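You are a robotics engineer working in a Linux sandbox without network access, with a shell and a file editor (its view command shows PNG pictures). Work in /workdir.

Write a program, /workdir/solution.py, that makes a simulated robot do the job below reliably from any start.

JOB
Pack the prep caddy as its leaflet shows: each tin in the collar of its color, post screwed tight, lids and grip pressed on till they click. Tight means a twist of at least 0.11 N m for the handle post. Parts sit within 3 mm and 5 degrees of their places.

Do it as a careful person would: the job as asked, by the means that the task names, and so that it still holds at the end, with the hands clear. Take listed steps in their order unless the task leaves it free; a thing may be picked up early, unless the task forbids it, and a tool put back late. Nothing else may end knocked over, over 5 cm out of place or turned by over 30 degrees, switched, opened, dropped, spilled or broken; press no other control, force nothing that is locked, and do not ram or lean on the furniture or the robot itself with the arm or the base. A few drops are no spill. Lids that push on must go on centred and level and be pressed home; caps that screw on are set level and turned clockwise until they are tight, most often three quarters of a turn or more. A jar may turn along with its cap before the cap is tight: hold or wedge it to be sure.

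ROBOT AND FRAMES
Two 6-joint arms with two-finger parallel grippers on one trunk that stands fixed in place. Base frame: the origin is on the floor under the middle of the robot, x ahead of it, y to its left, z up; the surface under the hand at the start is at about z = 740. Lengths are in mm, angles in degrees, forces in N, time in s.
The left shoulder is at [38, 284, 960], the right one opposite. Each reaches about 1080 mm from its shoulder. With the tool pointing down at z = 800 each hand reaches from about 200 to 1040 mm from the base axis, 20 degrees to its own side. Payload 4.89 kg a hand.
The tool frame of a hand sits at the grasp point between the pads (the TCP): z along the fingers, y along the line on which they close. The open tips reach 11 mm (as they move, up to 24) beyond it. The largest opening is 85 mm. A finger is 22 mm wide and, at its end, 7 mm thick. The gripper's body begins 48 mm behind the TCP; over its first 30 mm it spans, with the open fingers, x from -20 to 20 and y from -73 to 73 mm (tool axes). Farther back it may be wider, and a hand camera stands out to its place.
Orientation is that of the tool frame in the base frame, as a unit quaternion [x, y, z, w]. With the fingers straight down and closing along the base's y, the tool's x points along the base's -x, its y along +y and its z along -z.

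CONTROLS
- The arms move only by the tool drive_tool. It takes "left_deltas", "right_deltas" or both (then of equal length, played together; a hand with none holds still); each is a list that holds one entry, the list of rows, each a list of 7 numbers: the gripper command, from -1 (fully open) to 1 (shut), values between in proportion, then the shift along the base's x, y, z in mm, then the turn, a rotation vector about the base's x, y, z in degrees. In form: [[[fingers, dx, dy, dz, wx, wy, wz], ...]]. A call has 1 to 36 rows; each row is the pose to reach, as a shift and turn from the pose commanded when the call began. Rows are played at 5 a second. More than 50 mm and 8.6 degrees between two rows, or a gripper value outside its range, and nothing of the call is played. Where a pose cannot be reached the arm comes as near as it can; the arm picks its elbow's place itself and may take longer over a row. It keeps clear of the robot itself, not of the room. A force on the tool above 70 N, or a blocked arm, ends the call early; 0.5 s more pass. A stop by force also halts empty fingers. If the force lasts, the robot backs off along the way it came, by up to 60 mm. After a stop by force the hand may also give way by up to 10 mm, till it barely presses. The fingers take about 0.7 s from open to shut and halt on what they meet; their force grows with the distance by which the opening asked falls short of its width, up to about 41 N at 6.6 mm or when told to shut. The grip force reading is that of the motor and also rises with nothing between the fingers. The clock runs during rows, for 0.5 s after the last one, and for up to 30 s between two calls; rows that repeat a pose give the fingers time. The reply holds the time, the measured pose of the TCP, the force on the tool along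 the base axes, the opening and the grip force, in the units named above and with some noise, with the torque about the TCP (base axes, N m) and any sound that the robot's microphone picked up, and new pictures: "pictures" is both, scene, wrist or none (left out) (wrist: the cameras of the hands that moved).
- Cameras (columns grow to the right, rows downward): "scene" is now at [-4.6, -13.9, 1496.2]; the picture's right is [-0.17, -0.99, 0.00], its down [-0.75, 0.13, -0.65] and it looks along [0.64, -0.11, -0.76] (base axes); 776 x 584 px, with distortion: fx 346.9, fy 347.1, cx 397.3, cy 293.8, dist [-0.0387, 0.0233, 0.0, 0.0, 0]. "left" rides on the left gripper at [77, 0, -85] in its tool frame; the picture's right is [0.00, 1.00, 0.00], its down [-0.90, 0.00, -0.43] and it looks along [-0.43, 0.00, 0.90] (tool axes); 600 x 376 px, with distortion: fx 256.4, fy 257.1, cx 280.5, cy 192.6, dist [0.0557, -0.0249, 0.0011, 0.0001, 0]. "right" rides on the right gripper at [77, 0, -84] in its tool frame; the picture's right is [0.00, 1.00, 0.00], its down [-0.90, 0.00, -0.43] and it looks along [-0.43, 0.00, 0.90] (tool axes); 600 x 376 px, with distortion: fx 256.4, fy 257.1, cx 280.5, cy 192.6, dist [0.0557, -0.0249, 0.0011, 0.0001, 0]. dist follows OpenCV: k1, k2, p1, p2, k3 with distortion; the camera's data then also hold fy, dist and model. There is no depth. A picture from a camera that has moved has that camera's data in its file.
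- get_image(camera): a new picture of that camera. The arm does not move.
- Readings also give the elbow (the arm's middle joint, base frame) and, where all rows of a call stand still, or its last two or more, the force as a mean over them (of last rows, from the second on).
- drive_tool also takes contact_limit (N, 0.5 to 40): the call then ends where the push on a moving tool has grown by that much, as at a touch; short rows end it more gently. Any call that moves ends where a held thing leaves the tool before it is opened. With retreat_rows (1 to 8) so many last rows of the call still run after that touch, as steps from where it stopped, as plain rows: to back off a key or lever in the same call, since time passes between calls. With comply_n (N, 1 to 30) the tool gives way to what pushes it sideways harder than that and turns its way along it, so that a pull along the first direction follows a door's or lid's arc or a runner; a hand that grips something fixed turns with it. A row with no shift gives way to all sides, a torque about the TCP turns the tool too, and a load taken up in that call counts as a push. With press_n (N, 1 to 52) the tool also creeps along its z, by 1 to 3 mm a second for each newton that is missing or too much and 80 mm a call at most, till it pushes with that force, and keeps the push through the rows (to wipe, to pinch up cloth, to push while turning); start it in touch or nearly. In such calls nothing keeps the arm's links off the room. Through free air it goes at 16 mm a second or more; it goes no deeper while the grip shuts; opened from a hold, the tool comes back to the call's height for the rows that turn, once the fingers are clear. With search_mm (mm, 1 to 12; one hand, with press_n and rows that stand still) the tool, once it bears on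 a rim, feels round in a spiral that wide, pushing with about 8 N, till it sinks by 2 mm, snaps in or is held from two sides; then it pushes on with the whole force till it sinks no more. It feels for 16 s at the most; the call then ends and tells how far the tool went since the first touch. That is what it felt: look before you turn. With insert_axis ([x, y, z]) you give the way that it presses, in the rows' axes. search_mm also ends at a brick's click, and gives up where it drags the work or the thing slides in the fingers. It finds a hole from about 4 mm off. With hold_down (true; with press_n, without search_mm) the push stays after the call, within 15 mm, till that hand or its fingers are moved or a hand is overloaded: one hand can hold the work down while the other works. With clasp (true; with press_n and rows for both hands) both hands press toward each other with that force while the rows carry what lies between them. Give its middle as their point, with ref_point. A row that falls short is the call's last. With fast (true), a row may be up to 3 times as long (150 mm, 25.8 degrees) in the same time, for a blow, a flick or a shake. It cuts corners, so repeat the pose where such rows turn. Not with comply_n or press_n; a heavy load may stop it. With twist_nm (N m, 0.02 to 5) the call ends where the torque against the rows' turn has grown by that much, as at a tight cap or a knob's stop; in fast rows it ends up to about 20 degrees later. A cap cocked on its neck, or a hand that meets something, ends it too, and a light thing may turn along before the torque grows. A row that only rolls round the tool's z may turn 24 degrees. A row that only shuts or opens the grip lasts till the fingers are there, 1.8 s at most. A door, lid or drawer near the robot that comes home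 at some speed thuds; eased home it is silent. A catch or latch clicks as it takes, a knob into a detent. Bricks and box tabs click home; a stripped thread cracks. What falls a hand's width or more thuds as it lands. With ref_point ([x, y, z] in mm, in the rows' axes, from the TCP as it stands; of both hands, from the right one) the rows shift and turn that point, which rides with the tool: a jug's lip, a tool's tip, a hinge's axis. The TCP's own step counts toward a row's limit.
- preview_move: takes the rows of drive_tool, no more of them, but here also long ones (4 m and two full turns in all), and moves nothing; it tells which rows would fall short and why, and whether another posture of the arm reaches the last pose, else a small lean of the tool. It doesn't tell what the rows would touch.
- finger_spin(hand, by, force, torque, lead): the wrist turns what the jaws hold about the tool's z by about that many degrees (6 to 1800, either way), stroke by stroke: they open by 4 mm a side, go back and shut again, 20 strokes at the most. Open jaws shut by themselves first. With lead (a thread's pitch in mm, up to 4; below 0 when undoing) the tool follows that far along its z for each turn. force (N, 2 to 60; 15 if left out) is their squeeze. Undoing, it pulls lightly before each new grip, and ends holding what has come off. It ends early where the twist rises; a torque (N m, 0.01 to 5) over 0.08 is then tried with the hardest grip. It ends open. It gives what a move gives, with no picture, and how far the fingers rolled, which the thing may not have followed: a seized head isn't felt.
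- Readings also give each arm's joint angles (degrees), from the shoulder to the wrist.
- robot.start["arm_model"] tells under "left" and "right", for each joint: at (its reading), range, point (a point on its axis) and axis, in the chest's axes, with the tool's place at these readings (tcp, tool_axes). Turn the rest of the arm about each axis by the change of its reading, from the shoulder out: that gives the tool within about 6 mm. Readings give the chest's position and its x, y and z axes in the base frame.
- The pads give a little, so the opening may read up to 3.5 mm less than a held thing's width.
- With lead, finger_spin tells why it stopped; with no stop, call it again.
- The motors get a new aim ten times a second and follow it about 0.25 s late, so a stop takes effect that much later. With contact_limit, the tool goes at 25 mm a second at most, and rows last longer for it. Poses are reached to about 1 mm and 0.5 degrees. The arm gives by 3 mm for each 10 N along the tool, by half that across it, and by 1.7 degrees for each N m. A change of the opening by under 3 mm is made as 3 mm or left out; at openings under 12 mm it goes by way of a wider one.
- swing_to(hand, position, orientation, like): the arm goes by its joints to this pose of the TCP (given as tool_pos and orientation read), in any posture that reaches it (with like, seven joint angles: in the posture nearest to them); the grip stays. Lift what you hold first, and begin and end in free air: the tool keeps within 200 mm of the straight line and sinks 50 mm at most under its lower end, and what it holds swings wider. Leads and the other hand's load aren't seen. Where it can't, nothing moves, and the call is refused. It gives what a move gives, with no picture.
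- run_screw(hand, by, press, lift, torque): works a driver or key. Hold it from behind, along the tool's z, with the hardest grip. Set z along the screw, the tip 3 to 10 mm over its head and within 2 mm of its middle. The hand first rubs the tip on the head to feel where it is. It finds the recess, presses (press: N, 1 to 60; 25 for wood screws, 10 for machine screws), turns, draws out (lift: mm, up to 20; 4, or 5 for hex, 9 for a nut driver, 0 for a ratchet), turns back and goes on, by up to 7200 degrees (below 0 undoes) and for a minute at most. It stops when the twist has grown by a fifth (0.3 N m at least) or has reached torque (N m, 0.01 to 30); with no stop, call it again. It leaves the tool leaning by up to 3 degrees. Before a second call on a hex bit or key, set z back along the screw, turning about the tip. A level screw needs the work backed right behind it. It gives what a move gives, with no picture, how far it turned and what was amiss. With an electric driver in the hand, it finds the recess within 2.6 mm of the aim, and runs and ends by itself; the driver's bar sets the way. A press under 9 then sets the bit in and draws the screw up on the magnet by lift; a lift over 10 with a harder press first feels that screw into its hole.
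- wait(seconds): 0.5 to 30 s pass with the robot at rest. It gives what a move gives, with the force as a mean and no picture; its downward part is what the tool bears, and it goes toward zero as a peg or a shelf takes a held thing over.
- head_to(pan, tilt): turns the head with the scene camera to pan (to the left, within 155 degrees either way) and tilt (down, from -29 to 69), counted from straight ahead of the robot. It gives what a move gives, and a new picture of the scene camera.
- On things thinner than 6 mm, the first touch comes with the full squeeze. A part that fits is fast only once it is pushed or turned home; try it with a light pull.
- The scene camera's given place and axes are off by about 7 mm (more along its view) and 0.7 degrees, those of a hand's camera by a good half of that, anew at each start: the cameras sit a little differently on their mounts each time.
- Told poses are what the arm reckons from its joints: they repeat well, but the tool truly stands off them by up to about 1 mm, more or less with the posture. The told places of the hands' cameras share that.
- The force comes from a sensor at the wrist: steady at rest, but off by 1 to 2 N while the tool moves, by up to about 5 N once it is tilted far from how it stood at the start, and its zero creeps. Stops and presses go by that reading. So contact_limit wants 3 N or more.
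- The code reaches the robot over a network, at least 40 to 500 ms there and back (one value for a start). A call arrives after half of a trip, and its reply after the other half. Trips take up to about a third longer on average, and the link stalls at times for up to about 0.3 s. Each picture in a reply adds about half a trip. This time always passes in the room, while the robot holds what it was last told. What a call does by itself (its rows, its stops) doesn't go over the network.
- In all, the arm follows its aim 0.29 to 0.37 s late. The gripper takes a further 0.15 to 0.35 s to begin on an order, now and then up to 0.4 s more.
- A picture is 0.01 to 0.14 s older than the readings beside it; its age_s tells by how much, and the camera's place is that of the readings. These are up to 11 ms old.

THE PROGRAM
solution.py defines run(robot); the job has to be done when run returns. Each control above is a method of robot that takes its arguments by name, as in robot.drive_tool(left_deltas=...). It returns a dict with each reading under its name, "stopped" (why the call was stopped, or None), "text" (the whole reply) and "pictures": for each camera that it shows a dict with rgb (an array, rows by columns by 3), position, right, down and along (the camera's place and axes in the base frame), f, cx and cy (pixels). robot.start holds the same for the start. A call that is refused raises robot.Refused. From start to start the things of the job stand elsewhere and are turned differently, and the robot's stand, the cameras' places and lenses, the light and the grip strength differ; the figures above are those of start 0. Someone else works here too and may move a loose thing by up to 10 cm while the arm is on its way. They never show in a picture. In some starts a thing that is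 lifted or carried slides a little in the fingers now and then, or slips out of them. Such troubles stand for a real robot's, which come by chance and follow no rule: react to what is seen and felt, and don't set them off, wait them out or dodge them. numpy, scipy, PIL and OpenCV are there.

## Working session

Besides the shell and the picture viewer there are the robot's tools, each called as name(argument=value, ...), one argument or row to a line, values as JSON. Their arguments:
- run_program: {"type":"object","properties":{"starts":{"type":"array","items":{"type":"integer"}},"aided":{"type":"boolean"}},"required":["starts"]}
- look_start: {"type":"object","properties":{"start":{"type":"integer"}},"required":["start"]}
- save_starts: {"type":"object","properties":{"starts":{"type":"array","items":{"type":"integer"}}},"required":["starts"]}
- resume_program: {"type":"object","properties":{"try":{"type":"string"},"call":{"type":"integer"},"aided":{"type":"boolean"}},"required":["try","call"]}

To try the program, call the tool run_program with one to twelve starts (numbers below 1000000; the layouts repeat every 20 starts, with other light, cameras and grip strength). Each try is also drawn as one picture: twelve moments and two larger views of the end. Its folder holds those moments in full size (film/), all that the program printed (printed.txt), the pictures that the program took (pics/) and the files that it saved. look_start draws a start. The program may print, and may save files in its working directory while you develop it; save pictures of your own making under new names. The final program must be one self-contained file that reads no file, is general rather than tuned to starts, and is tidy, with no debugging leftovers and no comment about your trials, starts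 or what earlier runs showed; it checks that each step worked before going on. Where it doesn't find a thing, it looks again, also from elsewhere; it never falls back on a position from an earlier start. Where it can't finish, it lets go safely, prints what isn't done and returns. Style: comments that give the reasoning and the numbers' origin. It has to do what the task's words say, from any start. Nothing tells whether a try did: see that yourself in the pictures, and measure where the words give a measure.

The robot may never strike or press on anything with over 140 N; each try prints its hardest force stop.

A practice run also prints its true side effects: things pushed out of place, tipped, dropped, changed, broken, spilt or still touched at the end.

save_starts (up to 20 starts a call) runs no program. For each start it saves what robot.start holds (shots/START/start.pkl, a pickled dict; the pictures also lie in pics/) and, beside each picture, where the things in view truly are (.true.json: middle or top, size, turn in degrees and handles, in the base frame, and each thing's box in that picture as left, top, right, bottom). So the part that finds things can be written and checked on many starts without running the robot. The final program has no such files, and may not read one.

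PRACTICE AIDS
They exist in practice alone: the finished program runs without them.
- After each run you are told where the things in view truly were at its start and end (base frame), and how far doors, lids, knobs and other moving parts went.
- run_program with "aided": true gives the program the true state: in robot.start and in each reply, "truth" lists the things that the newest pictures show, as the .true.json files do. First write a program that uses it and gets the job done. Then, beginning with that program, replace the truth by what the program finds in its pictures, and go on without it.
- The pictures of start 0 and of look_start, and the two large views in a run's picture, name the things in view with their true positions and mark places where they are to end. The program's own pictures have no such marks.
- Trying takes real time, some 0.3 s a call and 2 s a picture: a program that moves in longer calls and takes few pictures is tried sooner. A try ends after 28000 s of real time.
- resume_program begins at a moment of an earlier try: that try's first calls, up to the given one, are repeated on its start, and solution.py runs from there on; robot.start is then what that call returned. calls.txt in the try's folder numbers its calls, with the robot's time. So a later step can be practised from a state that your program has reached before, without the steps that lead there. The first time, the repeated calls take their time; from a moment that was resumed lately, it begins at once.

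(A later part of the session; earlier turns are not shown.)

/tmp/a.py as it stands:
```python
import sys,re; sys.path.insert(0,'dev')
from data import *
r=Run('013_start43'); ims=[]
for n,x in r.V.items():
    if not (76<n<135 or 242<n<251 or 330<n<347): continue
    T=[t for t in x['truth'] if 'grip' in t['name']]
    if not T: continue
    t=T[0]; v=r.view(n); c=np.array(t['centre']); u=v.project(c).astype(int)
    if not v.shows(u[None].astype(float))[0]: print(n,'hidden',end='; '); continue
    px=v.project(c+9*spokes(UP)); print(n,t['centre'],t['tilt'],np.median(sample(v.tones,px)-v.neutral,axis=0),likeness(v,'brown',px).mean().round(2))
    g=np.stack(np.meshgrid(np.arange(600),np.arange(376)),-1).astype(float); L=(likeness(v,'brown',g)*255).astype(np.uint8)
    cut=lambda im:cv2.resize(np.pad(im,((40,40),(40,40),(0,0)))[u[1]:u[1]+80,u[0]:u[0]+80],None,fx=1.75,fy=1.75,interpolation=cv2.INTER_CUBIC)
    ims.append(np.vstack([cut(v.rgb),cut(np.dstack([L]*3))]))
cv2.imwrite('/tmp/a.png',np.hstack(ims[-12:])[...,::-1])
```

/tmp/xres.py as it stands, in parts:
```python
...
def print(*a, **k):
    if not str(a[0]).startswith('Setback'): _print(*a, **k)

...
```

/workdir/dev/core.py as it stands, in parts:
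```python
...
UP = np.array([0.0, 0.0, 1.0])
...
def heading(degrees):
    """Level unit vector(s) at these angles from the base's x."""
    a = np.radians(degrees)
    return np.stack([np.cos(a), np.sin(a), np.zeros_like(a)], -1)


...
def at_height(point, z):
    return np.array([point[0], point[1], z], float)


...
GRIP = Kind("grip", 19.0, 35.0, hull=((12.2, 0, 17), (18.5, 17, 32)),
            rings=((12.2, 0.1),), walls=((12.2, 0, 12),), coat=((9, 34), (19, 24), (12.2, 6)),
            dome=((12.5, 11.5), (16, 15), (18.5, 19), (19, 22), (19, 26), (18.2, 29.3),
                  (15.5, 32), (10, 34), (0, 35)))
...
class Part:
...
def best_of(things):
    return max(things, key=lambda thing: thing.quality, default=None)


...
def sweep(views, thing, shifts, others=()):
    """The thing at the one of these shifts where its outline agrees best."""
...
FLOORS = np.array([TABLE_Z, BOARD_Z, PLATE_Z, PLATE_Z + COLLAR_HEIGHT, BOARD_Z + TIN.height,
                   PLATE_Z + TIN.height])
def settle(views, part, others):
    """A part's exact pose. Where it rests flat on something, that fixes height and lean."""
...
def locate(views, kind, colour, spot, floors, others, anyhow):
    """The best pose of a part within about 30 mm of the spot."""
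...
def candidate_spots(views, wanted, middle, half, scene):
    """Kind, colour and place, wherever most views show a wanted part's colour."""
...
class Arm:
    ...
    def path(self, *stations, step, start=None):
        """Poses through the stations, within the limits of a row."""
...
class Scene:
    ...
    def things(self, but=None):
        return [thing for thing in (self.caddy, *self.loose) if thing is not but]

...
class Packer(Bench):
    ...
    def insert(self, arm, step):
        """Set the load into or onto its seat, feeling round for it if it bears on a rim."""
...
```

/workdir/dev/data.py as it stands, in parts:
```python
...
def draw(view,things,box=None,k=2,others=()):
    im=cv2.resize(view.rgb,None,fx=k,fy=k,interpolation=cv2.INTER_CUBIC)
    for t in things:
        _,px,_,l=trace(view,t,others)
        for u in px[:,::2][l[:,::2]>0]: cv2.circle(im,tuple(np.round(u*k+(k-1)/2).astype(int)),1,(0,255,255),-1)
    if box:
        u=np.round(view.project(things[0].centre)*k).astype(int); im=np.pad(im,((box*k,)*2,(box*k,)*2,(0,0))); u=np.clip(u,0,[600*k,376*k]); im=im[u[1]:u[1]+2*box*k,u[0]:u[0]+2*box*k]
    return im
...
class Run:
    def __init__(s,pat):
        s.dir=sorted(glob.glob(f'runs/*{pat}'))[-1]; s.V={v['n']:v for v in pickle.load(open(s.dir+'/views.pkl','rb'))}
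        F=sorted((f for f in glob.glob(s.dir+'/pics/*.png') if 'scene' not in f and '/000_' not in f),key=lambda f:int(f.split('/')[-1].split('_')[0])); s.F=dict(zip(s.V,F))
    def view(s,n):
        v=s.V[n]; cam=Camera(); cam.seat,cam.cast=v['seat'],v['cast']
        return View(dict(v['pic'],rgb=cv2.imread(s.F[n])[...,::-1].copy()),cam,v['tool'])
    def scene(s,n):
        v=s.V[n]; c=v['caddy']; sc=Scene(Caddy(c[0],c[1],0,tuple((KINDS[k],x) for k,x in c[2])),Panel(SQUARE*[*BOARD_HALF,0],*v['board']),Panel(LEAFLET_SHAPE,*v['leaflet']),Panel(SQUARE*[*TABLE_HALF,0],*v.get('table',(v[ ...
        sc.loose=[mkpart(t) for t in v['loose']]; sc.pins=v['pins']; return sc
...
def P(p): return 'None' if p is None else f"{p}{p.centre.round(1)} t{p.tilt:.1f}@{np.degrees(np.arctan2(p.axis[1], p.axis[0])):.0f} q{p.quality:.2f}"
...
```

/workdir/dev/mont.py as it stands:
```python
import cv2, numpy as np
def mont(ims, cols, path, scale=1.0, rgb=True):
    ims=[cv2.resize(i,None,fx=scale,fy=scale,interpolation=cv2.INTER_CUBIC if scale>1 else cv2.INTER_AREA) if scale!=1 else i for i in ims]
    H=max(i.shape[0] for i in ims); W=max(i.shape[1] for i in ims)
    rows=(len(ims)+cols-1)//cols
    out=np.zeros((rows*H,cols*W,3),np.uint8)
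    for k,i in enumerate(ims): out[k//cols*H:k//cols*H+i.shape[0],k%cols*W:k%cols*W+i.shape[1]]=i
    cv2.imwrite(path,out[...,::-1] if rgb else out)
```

View /tmp/a.png

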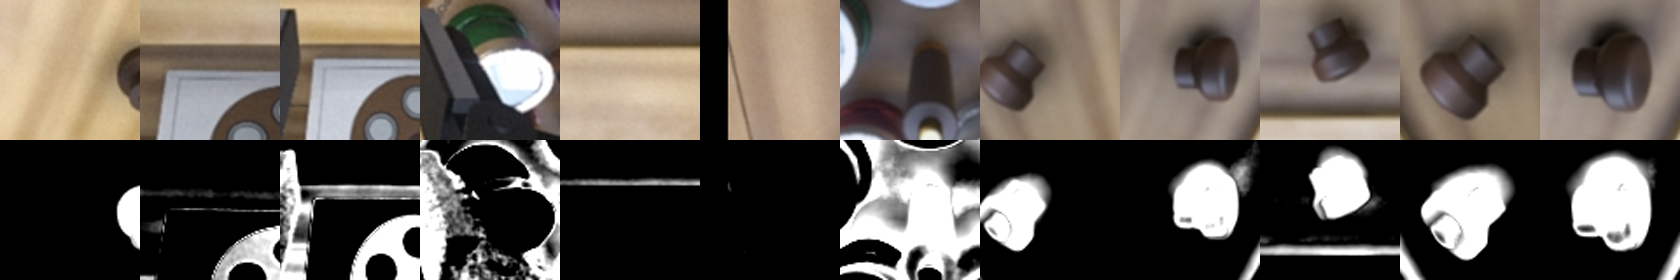

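```bash
cd /workdir && ls runs/013_start43/pics/*.png | grep -vc scene; sed -i 's/s.F=dict(zip(s.V,F))/s.F=dict(zip(s.V,F[-len(s.V):]))/' dev/data.py; ls runs/013_start43/pics | head -8 | tr '\n' ' '; sed -i 's/76<n<135/76<n<86 or 110<n<120/' /tmp/a.py; python /tmp/a.py
```

```text
298
1000_left.json 1000_left.png 1003_right.json 1003_right.png 1005_right.json 1005_right.png 1007_right.json 1007_right.png 81 [633.0, -264.0, 769.0] 180 [-0.44  0.14 -0.  ] 1.0
83 [633.0, -264.0, 769.0] 180 [-0.44  0.17 -0.05] 1.0
85 [633.0, -264.0, 769.0] 180 [-0.36  0.12  0.03] 1.0
111 [633.0, -264.0, 769.0] 180 [-0.33  0.1   0.04] 1.0
113 [633.0, -264.0, 769.0] 180 [-0.41  0.18 -0.06] 0.99
115 [633.0, -264.0, 769.0] 180 [-0.49  0.1  -0.01] 0.93
117 [633.0, -264.0, 769.0] 180 [-0.4   0.19 -0.06] 1.0
119 hidden; 246 hidden; 248 hidden; 250 [533.0, -347.0, 769.0] 71 [-0.35  0.17 -0.03] 0.98
332 hidden; 336 [433.0, 222.0, 757.0] 72 [-0.3   0.16 -0.03] 0.99
338 [433.0, 222.0, 757.0] 72 [-0.53  0.18 -0.06] 1.0
340 [433.0, 222.0, 757.0] 72 [-0.39  0.15 -0.04] 1.0
342 [433.0, 222.0, 757.0] 72 [-0.31  0.16 -0.03] 0.98
344 [433.0, 222.0, 757.0] 72 [-0.54  0.2  -0.08] 1.0
346 [433.0, 222.0, 757.0] 72 [-0.41  0.16 -0.05] 1.0
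```

View /tmp/a.png

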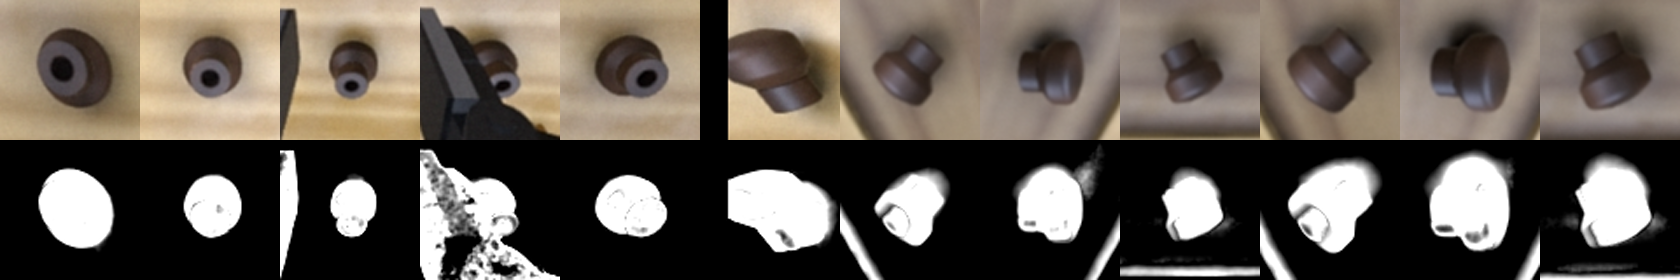

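```bash
cd /workdir && cat > /tmp/a.py <<'E'
import sys,re; sys.path.insert(0,'dev')
from data import *
r=Run('013_start43'); ims=[]
for N,c,ax in (((81,83,85),[633,-264,769.],[-UP]),((342,344,346),[433,222,757.],np.sin(np.radians(72))*heading(np.arange(0,360,15.))+.309*UP)):
    V=[r.view(n) for n in N]; sc=r.scene(N[0]); c=np.array(c)
    print([s[2] for s in candidate_spots(V,[(GRIP,'brown')]*4,at_height(V[2].tool[0],752),(200,200),sc)])
    t=time.time(); print(P(locate(V,GRIP,'brown',c,FLOORS[:2],sc.things(),True)),time.time()-t)
    b=best_of(settle(V,Part(GRIP,'brown',c,a),[]) for a in ax); print(P(b),P(sweep(V,b,np.zeros((1,3)))))
    ims+=[draw(v,[b],40,3) for v in V]
cv2.imwrite('/tmp/a.png',np.hstack(ims)[...,::-1])
E
python /tmp/a.py
```

```text
[array([ 634.5, -263. ,  772. ]), array([638.5, -91. , 772. ]), array([ 822.5, -319. ,  810. ]), array([ 882.5, -319. ,  772. ]), array([ 850.5, -323. ,  772. ]), array([ 874.5, -379. ,  810. ])]
grip[ 630.4 -265.2  758.8] t24.3@44 q0.72 2.204134225845337
grip[ 632.1 -263.6  769.5] t180.0@-123 q0.66 grip[ 632.1 -263.6  769.5] t180.0@-123 q0.54
[array([431.2, 224.9, 772. ]), array([243.2, 420.9, 810. ]), array([551.2,  68.9, 772. ]), array([515.2,  20.9, 772. ]), array([263.2, 292.9, 810. ]), array([263.2, 232.9, 810. ])]
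grip[431.2 223.  754.6] t3.1@-97 q0.33 2.045018196105957
grip[433.9 220.7 756.1] t73.1@26 q0.51 grip[433.9 220.7 756.1] t73.1@26 q0.32
```

View /tmp/a.png

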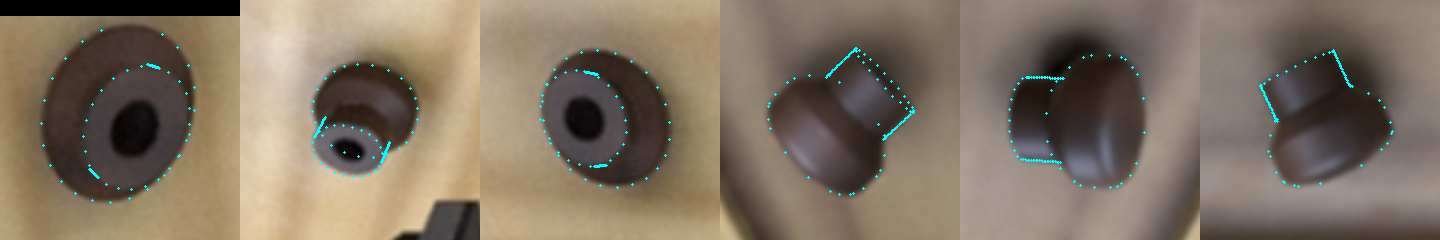

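```bash
cd /workdir && ls dev && wc -l dev/p*.py && cat dev/build.sh && cat dev/p1_base.py dev/p2_view.py
```

```text
build.sh
cal004.pkl
cal_r.npy
cals.pkl
core.py
data.py
debug.py
e1.py
e2.py
e3.py
e4.py
ed.py
ev.sh
lib0.py
m2.py
meas.py
mkresume.py
mont.py
p1_base.py
p2_view.py
p3_fit.py
p4_find.py
p5_arm.py
p6_plan.py
p7_look.py
p8_job.py
rep.sh
t.py
tcal.py
tcol.py
tdim.py
tfind.py
tflip.py
tload.py
tmc.py
tplan.py
tsits.py
xdrop.py
xflip.py
   90 dev/p1_base.py
  126 dev/p2_view.py
  361 dev/p3_fit.py
  292 dev/p4_find.py
  221 dev/p5_arm.py
  306 dev/p6_plan.py
  207 dev/p7_look.py
  249 dev/p8_job.py
 1852 total
#!/bin/bash
cd /workdir; cat dev/p[1-8]_*.py > dev/core.py
if [ "$1" = final ]; then cp dev/core.py solution.py; else cat dev/core.py dev/debug.py $1 > solution.py; fi
python -m pyflakes dev/core.py 2>/dev/null; python -c "import ast;ast.parse(open('solution.py').read())"
"""Pack the prep caddy in the order of its leaflet: tins, lids, post, grip.

Every part is round, so a pose is a middle point and an axis. Poses come from
fitting the parts' outlines to the edges in the hand cameras' pictures, once
these cameras have been calibrated on the caddy's collars. A part is looked at
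again just before it is gripped, measured in the fingers just before it is
fitted, and checked where it sits. Units: mm, degrees, N.
"""
from copy import copy
from dataclasses import dataclass, replace
from functools import cached_property
from itertools import product

import cv2
import numpy as np
from scipy.ndimage import gaussian_filter, gaussian_filter1d, maximum_filter
from scipy.spatial.transform import Rotation

# ---------------------------------------------------------------- geometry

UP = np.array([0.0, 0.0, 1.0])
FINGERS_DOWN = np.diag([-1.0, 1.0, -1.0])
FULL_GAP = 85.0

# The table's height is given with the job. All other sizes are those of the
# furniture and the kit, as measured in calibrated pictures.
TABLE_Z = 740.0
TABLE_HALF = np.array([400.0, 700.0])
BOARD_Z = TABLE_Z + 12.0
BOARD_HALF = np.array([140.0, 370.0])
PLATE_Z = BOARD_Z + 16.0
PLATE_RADIUS = 114.0
COLLAR_HEIGHT = 12.0
COLLAR_INNER, COLLAR_OUTER = 24.9, 28.4
COLLAR_CIRCLE = 66.0
STUD_HEIGHT = 14.0
# The collars, counter-clockwise from above, as the leaflet draws them.
COLOURS = ("purple", "green", "red", "white", "yellow")


def unit(v):
    v = np.asarray(v, float)
    return v / np.maximum(np.linalg.norm(v, axis=-1, keepdims=True), 1e-9)


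def turn(vector):
    return Rotation.from_rotvec(np.asarray(vector, float), degrees=True).as_matrix()


def turn_vector(matrix):
    return Rotation.from_matrix(matrix).as_rotvec(degrees=True)


def angle_between(a, b):
    return float(np.degrees(np.arccos(np.clip(unit(a) @ unit(b), -1.0, 1.0))))


def heading(degrees):
    """Level unit vector(s) at these angles from the base's x."""
    a = np.radians(degrees)
    return np.stack([np.cos(a), np.sin(a), np.zeros_like(a)], -1)


def across(axis):
    """Two unit vectors that make a right-handed frame with the axis."""
    first = unit(np.cross([0.0, 1.0, 0.0] if abs(axis[1]) < 0.9 else UP, axis))
    return first, np.cross(axis, first)


def swing(a, b):
    """The shortest rotation that takes direction a to direction b."""
    pivot = np.cross(a, b)
    if np.linalg.norm(pivot) < 1e-6:
        pivot = across(a)[0]
    return turn(unit(pivot) * angle_between(a, b))


def downward(yaw=0.0, pitch=0.0):
    """Tool axes with the fingers down, tipped ahead by pitch, turned by yaw."""
    return turn([0, 0, yaw]) @ turn([0, -pitch, 0]) @ FINGERS_DOWN


def at_height(point, z):
    return np.array([point[0], point[1], z], float)


def level_distance(a, b):
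    return float(np.hypot(a[0] - b[0], a[1] - b[1]))


# ---------------------------------------------------------------- pictures

# Tones are log brightness (halved, as shading changes it too), log red/green and
# log blue/green. Exposure and colour cast only add constants to these.
TONE_MIX = np.array([[1 / 6, 1, 0], [1 / 6, -1, -1], [1 / 6, 0, 1]], np.float32)
# Change of tone per pixel. Wood grain and sensor noise stay well below this.
WEAK_EDGE = 0.035


def doubled(normals):
    """Directions at twice their angle, so that opposite ones become the same."""
    x, y = normals[..., 0], normals[..., 1]
    return np.stack([x * x - y * y, 2 * x * y], -1)


def edge_grain(tones):
    """The doubled direction of each pixel's edge; its length nears 1 on a clear one."""
    slope = np.stack([cv2.Scharr(tones, -1, *way, scale=1 / 32) for way in ((1, 0), (0, 1))], -1)
    return doubled(slope).sum(2) / ((slope ** 2).sum((2, 3)) + WEAK_EDGE ** 2)[..., None]


def tip_reach(gap):
    """How far the tips reach beyond the TCP: they swing on 57 mm links, from 11 mm open."""
    return min(float(np.sqrt(57.15 ** 2 - (gap / 2 - 4.9) ** 2)) - 31.8, 24.5)


def hand_blocks(gap):
    """Corners, in tool axes, of blocks that stand for pads, knuckles and palm."""
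    half, tip = gap / 2, tip_reach(gap)
    pad = [(11, half, tip), (11, half + 7, tip), (11, half, tip - 38), (11, half + 11, tip - 38)]
    knuckle = [(14, half + 4, tip - 38), (14, half + 30, tip - 40), (20, half + 2, tip - 52),
               (20, 15, -70), (20, 73, -70)]
    palm = [(20, y, z) for y in (-40, 40) for z in (-48, -70)]
    return [np.array([(sx * x, sy * y, z) for x, y, z in block for sx in (-1, 1)], float)
            for block in (pad, knuckle, palm) for sy in (-1, 1)]


class Camera:
    """What is learnt about a camera: its true seat and its colour cast."""

    def __init__(self):
        self.seat = np.zeros(6)   # shift and turn from the told pose, own axes
        self.cast = np.zeros(2)


class View:
    """One picture with its geometry and the maps that the searches use."""

    def __init__(self, picture, camera, tool=None):
        self.camera = camera
        self.tool = tool          # (TCP, axes, finger gap) for a hand camera
        self.rgb = np.asarray(picture["rgb"])
        self.told_position = np.asarray(picture["position"], float)
        self.told_axes = np.column_stack([picture[k] for k in ("right", "down", "along")])
        self.focal = np.array([picture["f"], picture.get("fy", picture["f"])])
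        self.centre = np.array([picture["cx"], picture["cy"]])
        self.dist = np.asarray(picture.get("dist", np.zeros(5)), float)
        # The offset keeps the noise of near-black pixels out of the ratios.
        self.smooth = cv2.GaussianBlur(self.rgb.astype(np.float32), (0, 0), 0.7) + 12
        self.tones = np.log(self.smooth) @ TONE_MIX
        self.grain = edge_grain(self.tones)
        self.clear = np.pad(np.ones(np.subtract(self.rgb.shape[:2], 8), np.uint8), 4)
        if tool:
            position, axes, gap = tool
            for corners in hand_blocks(gap):
                self.blank(self.clear, position + corners @ axes.T)

    def blank(self, mask, corners):
        """Take the area that a convex body covers out of a mask of the picture."""
        outline = cv2.convexHull(np.clip(self.project(corners), -3000, 3000).astype(np.int32))
        cv2.fillConvexPoly(mask, outline, 0)
        cv2.polylines(mask, [outline], True, 0, 5)

    @cached_property
    def coarse_grain(self):
        """Blurred edges and the clear area, for poses that are only roughly right."""
        clear = self.clear.astype(np.float32)[..., None]
        return cv2.GaussianBlur(np.dstack([self.grain * clear, clear]), (0, 0), 1.5)

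    @cached_property
    def speckle(self):
        """Edges of mixed directions: near 0 on all but the diced food."""
        edges = cv2.GaussianBlur(np.linalg.norm(self.grain, axis=2), (0, 0), 3)
        return edges - np.linalg.norm(cv2.GaussianBlur(self.grain, (0, 0), 3), axis=2)

    @cached_property
    def neutral(self):
        return np.r_[np.median(self.tones[..., 0][self.clear > 0]), self.camera.cast]

    @property
    def position(self):
        return self.told_position + self.told_axes @ self.camera.seat[:3]

    def project(self, points):
        q = (points - self.position) @ (self.told_axes @ turn(self.camera.seat[3:]))
        depth = np.maximum(q[..., 2], 1.0)
        x, y = q[..., 0] / depth, q[..., 1] / depth
        k1, k2, p1, p2, k3 = self.dist
        # Beyond the picture's corners the lens polynomial would fold back.
        r2 = np.minimum(x * x + y * y, 2.5)
        gain = 1 + r2 * (k1 + r2 * (k2 + r2 * k3))
        xc, yc = np.clip(x, -2, 2), np.clip(y, -2, 2)
        bent = np.stack([x * gain + 2 * p1 * xc * yc + p2 * (r2 + 2 * xc * xc),
                         y * gain + 2 * p2 * xc * yc + p1 * (r2 + 2 * yc * yc)], -1)
        return bent * self.focal + self.centre

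    def shows(self, pixels):
        return sample(self.clear, pixels, cv2.INTER_NEAREST) > 0


def sample(image, pixels, method=cv2.INTER_LINEAR):
    """The image's values at a list or a grid of pixel places."""
    grid = np.clip(pixels, -9999, 9999).astype(np.float32)
    if grid.size == 0:
        return np.zeros(grid.shape[:-1] + image.shape[2:], image.dtype)
    values = cv2.remap(image, grid.reshape(len(grid), -1, 2), None, method,
                       borderMode=cv2.BORDER_REPLICATE)
    return values.reshape(grid.shape[:-1] + image.shape[2:])


def level_grid(middle, half_x, half_y, step):
    x, y = np.meshgrid(np.arange(-half_x, half_x + 1, step),
                       np.arange(-half_y, half_y + 1, step), indexing="ij")
    return np.stack([x, y, np.zeros_like(x)], -1) + np.asarray(middle, float)
```

```bash
cd /workdir && cat dev/p3_fit.py
```

```text
# ---------------------------------------------------------------- the parts

@dataclass(frozen=True)
class Kind:
    """The shape of a round part. Heights count from its foot."""
    name: str
    radius: float
    height: float
    hull: tuple          # cylinders (radius, from, to) that fill it
    rings: tuple         # circles (radius, height) that show as edges
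    walls: tuple         # cylinders whose two sides show as edges
    coat: tuple          # circles on which the part has its colour
    dome: tuple = ()     # profile (radius, height) of a rounded head
    inside: tuple = ()   # circles that show only through its open foot


TIN = Kind("tin", 24.0, 46.0, hull=((23.9, 0.5, 46),),
           rings=((23.2, 46), (24.05, 33.8), (24.1, 16.1), (23.8, 0.7)),
           walls=((23.9, 0, 46),), coat=((8, 46), (16, 46), (24, 21), (24, 29)))
LID = Kind("lid", 27.0, 12.0, hull=((26.7, 0, 12),),
           rings=((20.3, 12), (26.8, 11.8), (26.7, 0)), walls=((26.7, 0, 12),),
           coat=((7, 12), (14, 12), (7, 0)), inside=((19.8, 10),))
POST = Kind("post", 11.3, 109.0, hull=((11.2, 0, 97.6), (4.4, 97.6, 109)),
            rings=((4.2, 108.9), (11.2, 97.6), (11.35, 16.1), (11.2, 0.1)),
            walls=((11.2, 0, 49), (11.2, 49, 97), (4.7, 98, 109)),
            coat=((11.2, 30), (11.2, 55), (11.2, 80)))
GRIP = Kind("grip", 19.0, 35.0, hull=((12.2, 0, 17), (18.5, 17, 32)),
            rings=((12.2, 0.1),), walls=((12.2, 0, 12),), coat=((9, 34), (19, 24), (12.2, 6)),
            dome=((12.5, 11.5), (16, 15), (18.5, 19), (19, 22), (19, 26), (18.2, 29.3),
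                  (15.5, 32), (10, 34), (0, 35)))

SAMPLES = 48             # points on each curve of an outline
AROUND = np.linspace(0, 2 * np.pi, SAMPLES, endpoint=False)[:, None]


def spokes(axis):
    first, second = across(axis)
    return np.cos(AROUND) * first + np.sin(AROUND) * second


def hidden(points, eye, cylinders):
    """Which points have one of the cylinders between them and the eye."""
    covered = np.zeros(points.shape[:-1], bool)
    ray = eye - points
    # Shrunk a little, so that a surface doesn't hide the points that lie on it.
    skin = 0.3
    for foot, axis, radius, length in cylinders:
        height, rise = (points - foot) @ axis, ray @ axis + 1e-9
        out = points - foot - height[..., None] * axis
        run = ray - rise[..., None] * axis
        a, b = (run * run).sum(-1) + 1e-9, (out * run).sum(-1)
        square = b * b - a * ((out * out).sum(-1) - (radius - skin) ** 2)
        root = np.sqrt(np.maximum(square, 0))
        ends = np.stack([skin - height, length - skin - height]) / rise
        enter = np.maximum(np.maximum((-b - root) / a, ends.min(0)), 0)
        leave = np.minimum(np.minimum((-b + root) / a, ends.max(0)), 1)
        covered |= (square > 0) & (enter < leave)
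    return covered


def resting_height(kind, axis):
    """Height of a part's middle over what its lowest point rests on."""
    return kind.height / 2 * abs(axis[2]) + kind.radius * np.hypot(axis[0], axis[1])


@dataclass(eq=False)
class Part:
    kind: Kind
    colour: str
    centre: np.ndarray
    axis: np.ndarray
    quality: float = 0.0

    def __str__(self):
        return f"{self.colour} tin" if self.kind is TIN else self.kind.name

    @property
    def foot(self):
        return self.centre - self.axis * self.kind.height / 2

    @property
    def tilt(self):
        return angle_between(self.axis, UP)

    @property
    def floor(self):
        return self.centre[2] - resting_height(self.kind, self.axis)

    def posed(self, centre, axis):
        return Part(self.kind, self.colour, np.array(centre, float), unit(axis), self.quality)

    def nudged(self, step):
        return self.posed(self.centre + step[:3], turn(step[3:]) @ self.axis)

    def cylinders(self):
        return [(self.foot + low * self.axis, self.axis, radius, high - low)
                for radius, low, high in self.kind.hull]

    def outline(self, eye):
        """Points and tangents of the edges, curve by curve, and which face the eye."""
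        foot, axis, out = self.foot, self.axis, spokes(self.axis)
        points = [foot + height * axis + radius * out for radius, height in self.kind.rings]
        tangents = [np.cross(axis, out)] * len(points)
        to_eye = eye - foot - ((eye - foot) @ axis) * axis
        for radius, low, high in self.kind.walls:
            near = min(radius / np.linalg.norm(to_eye), 1.0)
            for side in (-1, 1):
                edge = near * unit(to_eye) + side * np.sqrt(1 - near ** 2) * np.cross(
                    axis, unit(to_eye))
                points.append(foot + radius * edge + np.linspace(low, high, SAMPLES)[:, None] * axis)
                tangents.append(np.tile(axis, (SAMPLES, 1)))
        facing = list(~hidden(np.array(points), eye, self.cylinders()))
        for radius, height in self.kind.inside:
            points.append(foot + height * axis + radius * out)
            tangents.append(np.cross(axis, out))
            below = max((foot - eye) @ axis, 0)
            crossing = points[-1] + (eye - points[-1]) * height / (below + height)
            # The skirt is 2.5 mm thick.
            facing.append((below > 0) & (np.linalg.norm(crossing - foot, axis=1)
                                         < self.kind.radius - 2.5))
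        if self.kind.dome:
            # A convex head's outline: its farthest point in each direction that
            # is square to the line of sight.
            profile = np.array(self.kind.dome)
            sight = eye - (foot + profile[:, 1].mean() * axis)
            normal = spokes(unit(sight)) + sight * self.kind.radius / (sight @ sight)
            radial = normal - (normal @ axis)[:, None] * axis
            reach = np.c_[np.linalg.norm(radial, axis=1), normal @ axis] @ profile.T
            blend = np.exp(5 * (reach - reach.max(1, keepdims=True)))
            radius, height = (blend @ profile / blend.sum(1, keepdims=True)).T
            points.append(foot + radius[:, None] * unit(radial) + height[:, None] * axis)
            tangents.append(unit(np.cross(sight, normal)))
            facing.append(np.ones(SAMPLES, bool))
        return np.array(points), np.array(tangents), np.array(facing)


def colour_of(kind, collar):
    return {TIN: collar, LID: "glass"}.get(kind, "brown")


@dataclass(eq=False)
class Caddy:
    """The caddy with what has been fitted to it, as one body."""
    centre: np.ndarray       # middle of the plate's top
    yaw: float               # direction of the purple collar
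    quality: float = 0.0
    fitted: tuple = ()       # the steps done: (kind, colour of the collar, if any)

    def collar(self, colour):
        return self.centre + COLLAR_CIRCLE * heading(self.yaw + 72.0 * COLOURS.index(colour))

    def seat(self, kind, collar):
        """A part as it sits when it is home; lid and grip overlap what bears them."""
        base = self.collar(collar) if collar else self.centre
        rise = {TIN: 0.0, LID: TIN.height - 9.0, POST: 0.0, GRIP: POST.height - 11.0}[kind]
        return Part(kind, colour_of(kind, collar), base + (rise + kind.height / 2) * UP, UP)

    def parts(self):
        return [self.seat(*step) for step in self.fitted]

    def nudged(self, step):
        return replace(self, centre=self.centre + step[:3], yaw=self.yaw + step[5])

    def cylinders(self):
        return [(at_height(self.centre, BOARD_Z), UP, PLATE_RADIUS, PLATE_Z - BOARD_Z),
                (self.centre, UP, 4.0, STUD_HEIGHT),
                *((self.collar(c), UP, COLLAR_OUTER, COLLAR_HEIGHT) for c in COLOURS),
                *cylinders_of(self.parts())]

    def outline(self, eye):
        """Where collars meet wood in the picture, the plate's far rim, and the parts."""
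        top = COLLAR_HEIGHT * UP
        rings = [(self.centre - UP, PLATE_RADIUS - 0.3, -1)]
        for colour in COLOURS:
            foot = self.collar(colour)
            rings += [(foot + top, COLLAR_OUTER, -1), (foot, COLLAR_OUTER, 1),
                      (foot + top, COLLAR_INNER, 1), (foot, COLLAR_INNER, -1)]
        out = spokes(UP)
        points = np.array([middle + radius * out for middle, radius, _ in rings])
        sides = np.array([side for _, _, side in rings])[:, None]
        facing = sides * (unit(eye - points) * out).sum(-1) > 0.05
        curves = [(points, np.broadcast_to(np.cross(UP, out), points.shape),
                   facing & ~hidden(points, eye, cylinders_of(self.parts())))]
        for points, tangents, facing in (part.outline(eye) for part in self.parts()):
            curves.append((points, tangents, facing & ~hidden(points, eye, self.cylinders())))
        return tuple(map(np.concatenate, zip(*curves)))


def cylinders_of(things):
    return [cylinder for thing in things for cylinder in thing.cylinders()]


# ---------------------------------------------------------------- fitting outlines

def trace(view, thing, others):
    """An outline in a picture: points, pixels, normals and the length each stands for."""
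    points, tangents, facing = thing.outline(view.position)
    pixels = view.project(points)
    normals = unit(view.project(points + 0.1 * tangents) - pixels)[..., ::-1] * [1, -1]
    seen = facing & view.shows(pixels) & ~hidden(points, view.position, cylinders_of(others))
    length = np.minimum(np.linalg.norm(np.gradient(pixels, axis=1), axis=-1), 6.0)
    return points, pixels, normals, length * seen


def match_edges(view, thing, others, reach):
    """The picture's edge beside each outline point, within reach pixels.

    Returns the points, how far each one's pixel crosses its edge per mm that
    it moves, the distance to the edge and a weight.
    """
    points, pixels, normals, length = trace(view, thing, others)
    offsets = np.arange(-reach - 1, reach + 1.01, 0.5)
    profile = sample(view.smooth, pixels[:, :, None] + offsets[:, None] * normals[:, :, None])
    # Tones without the logarithm, which would draw each edge toward its dark side.
    profile = profile / profile.mean(2, keepdims=True) @ TONE_MIX
    # Averaging along the curve keeps long edges and wipes out the diced food's.
    profile = gaussian_filter1d(profile, 1.0, axis=1, mode="nearest")
    slope = np.linalg.norm(profile[:, :, 2:] - profile[:, :, :-2], axis=-1)
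    before, peak, after = slope[..., :-2], slope[..., 1:-1], slope[..., 2:]
    offsets = offsets[2:-2]
    strength = peak ** 2 / (peak ** 2 + WEAK_EDGE ** 2) * ((peak >= before) & (peak > after))
    best = (strength * peak ** 0.3 * np.exp(-0.7 * (offsets / reach) ** 2)).argmax(-1)[..., None]
    before, peak, after, strength = (np.take_along_axis(a, best, -1)[..., 0]
                                     for a in (before, peak, after, strength))
    distance = offsets[best[..., 0]] + 0.25 * (before - after) / np.minimum(
        before - 2 * peak + after, -1e-6)
    weight = length * strength
    used = (weight > 0) & (strength > 0.15)
    points, pixels, normals = points[used], pixels[used], normals[used]
    rate = np.stack([((view.project(points + e) - pixels) * normals).sum(-1)
                     for e in np.eye(3)], -1)
    return points, rate, distance[used], weight[used]


def rigid_rows(points, rate, pivot):
    """Pixels per mm of shift and per degree of turn about the pivot."""
    return np.hstack([rate, np.radians(np.cross(points - pivot, rate))])


def solve_step(rows, distance, weight, reach, stiffness, so_far):
    """Least squares that lets stray edges go and is tied to the expected pose."""
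    step = np.zeros(rows.shape[1])
    for scale in (reach, reach / 2, reach / 3, reach / 4):
        # Errors go together along an edge: 10 pixels count as one measurement.
        w = weight / 10 / (1 + ((distance - rows @ step) / scale) ** 2) ** 2
        step = np.linalg.solve(rows.T @ (rows * w[:, None]) + stiffness,
                               rows.T @ (w * distance) - stiffness @ so_far)
    return step


def leeway(shift, tilt, axes=np.eye(3)):
    """The tie to the expected pose, from how far it may be off along some axes."""
    frame = np.kron(np.eye(2), axes)
    spread = np.r_[np.broadcast_to(shift, 3), np.broadcast_to(tilt, 3)].astype(float)
    return frame @ np.diag(spread ** -2) @ frame.T


def agreement(views, thing, others=()):
    """How well edges run along the outline: near 0 by chance, 1 at best."""
    total = seen = 0.0
    for view in views:
        _, pixels, normals, length = trace(view, thing, others)
        total += (length * (sample(view.grain, pixels) * doubled(normals)).sum(-1)).sum()
        seen += length.sum()
    # The constant keeps a scrap of outline from passing for a whole one.
    return float(total / (seen + 30))


def fit(views, thing, stiffness, others=(), reaches=(5, 4, 3, 2, 2)):
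    """The thing moved so that its outline lies on the edges in all the views."""
    so_far = np.zeros(6)
    for reach in reaches if views else ():
        matches = [match_edges(view, thing, others, reach) for view in views]
        points, rate, distance, weight = map(np.concatenate, zip(*matches))
        step = solve_step(rigid_rows(points, rate, thing.centre), distance, weight, reach,
                          stiffness, so_far)
        thing, so_far = thing.nudged(step), so_far + step
    thing.quality = agreement(views, thing, others)
    return thing


def best_of(things):
    return max(things, key=lambda thing: thing.quality, default=None)


# ---------------------------------------------------------------- finding the caddy

# Which way each collar's colour lies from the plate's wood, in the two ratios.
COLLAR_HUES = unit([(0.15, 1.0), (-1.0, 0.0), (1.0, 0.1), (-0.7, 0.7), (0.0, -1.0)])


def collar_maps(view, grid, step):
    """For each colour, how much each grid point looks like its collar's middle."""
    span = np.arange(-40, 41, step)
    radius = np.hypot(*np.meshgrid(span, span))
    ring = (abs(radius - 26.5) < 3.5).astype(np.float32)
    beside = ((abs(radius - 26.5) > 7) & (abs(radius - 26.5) < 13)).astype(np.float32)
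    pixels = view.project(grid)
    contrast = cv2.filter2D(sample(view.tones[..., 1:], pixels), -1,
                            ring / ring.sum() - beside / beside.sum())
    contrast *= view.shows(pixels)[..., None]
    off_hue = abs(contrast @ (COLLAR_HUES[:, ::-1] * [1, -1]).T)
    return np.moveaxis(np.maximum(contrast @ COLLAR_HUES.T - 0.5 * off_hue, 0), -1, 0)


def spot_caddy(view, near=None):
    """The best ring of five collars in a picture, on the table or near a guess."""
    step = 2.5
    middle, half = (near.centre, (140, 140)) if near else ((700, 0), (400, 500))
    grid = level_grid(at_height(middle, PLATE_Z + COLLAR_HEIGHT / 2), *half, step)
    # Roots, so that five fair matches outweigh one strong one.
    maps = [np.sqrt(maximum_filter(m, 3)) for m in collar_maps(view, grid, step)]
    found = []
    for yaw in np.arange(0.0, 360.0, 4.0):
        shifts = np.round(heading(yaw + 72.0 * np.arange(5)) * COLLAR_CIRCLE / step)
        total = sum(np.roll(m, -s[:2].astype(int), (0, 1)) for m, s in zip(maps, shifts)) / 5
        peak = np.unravel_index(total.argmax(), total.shape)
        found.append(Caddy(at_height(grid[peak], PLATE_Z), yaw, float(total[peak])))
    return best_of(found)


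PLATE_TONES = (0.13, -0.09)     # the plate's wood, as a camera without a cast sees it
CADDY_LEEWAY = leeway((20, 20, 0.01), (0.001, 0.001, 10))


def calibrate(views, caddy):
    """Find a hand camera's seat together with the caddy's place.

    Views with the hand turned and tipped tell the two apart: the seat's error
    turns with the hand, the caddy's doesn't.
    """
    camera = views[0].camera
    stiffness = np.zeros((12, 12))
    stiffness[:6, :6] = CADDY_LEEWAY
    stiffness[6:, 6:] = leeway(5, 0.6)
    camera.seat = np.zeros(6)
    # The seat's error is worth many pixels close up. So each view first gets
    # its own rough caddy, and its edges are looked for around that.
    rough = [fit([view], spot_caddy(view, caddy), leeway(15, (0.001, 0.001, 3)),
                 reaches=(12, 9, 6, 4, 3)) for view in views]
    for reach in (30, 4, 3, 2, 2, 1.5):
        system = []
        for view, own in zip(views, rough):
            if reach > 4:
                points, rate, distance, weight = match_edges(view, own, (), 3)
                common = caddy.centre + (points - own.centre) @ turn([0, 0, own.yaw - caddy.yaw])
                points, distance = common, distance + ((points - common) * rate).sum(-1)
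            else:
                points, rate, distance, weight = match_edges(view, caddy, (), reach)
            seat_rows = -rigid_rows(points, rate, view.position) @ np.kron(np.eye(2), view.told_axes)
            system.append((np.hstack([rigid_rows(points, rate, caddy.centre), seat_rows]),
                           distance, weight))
        step = solve_step(*map(np.concatenate, zip(*system)), reach, stiffness,
                          np.r_[np.zeros(6), camera.seat])
        caddy, camera.seat = caddy.nudged(step[:6]), camera.seat + step[6:]
    plate = sample(views[0].tones, views[0].project(caddy.centre + 25 * spokes(UP)))
    camera.cast = np.median(plate[:, 1:], axis=0) - PLATE_TONES
    caddy.quality = min(agreement([view], caddy) for view in views)
    return caddy
```

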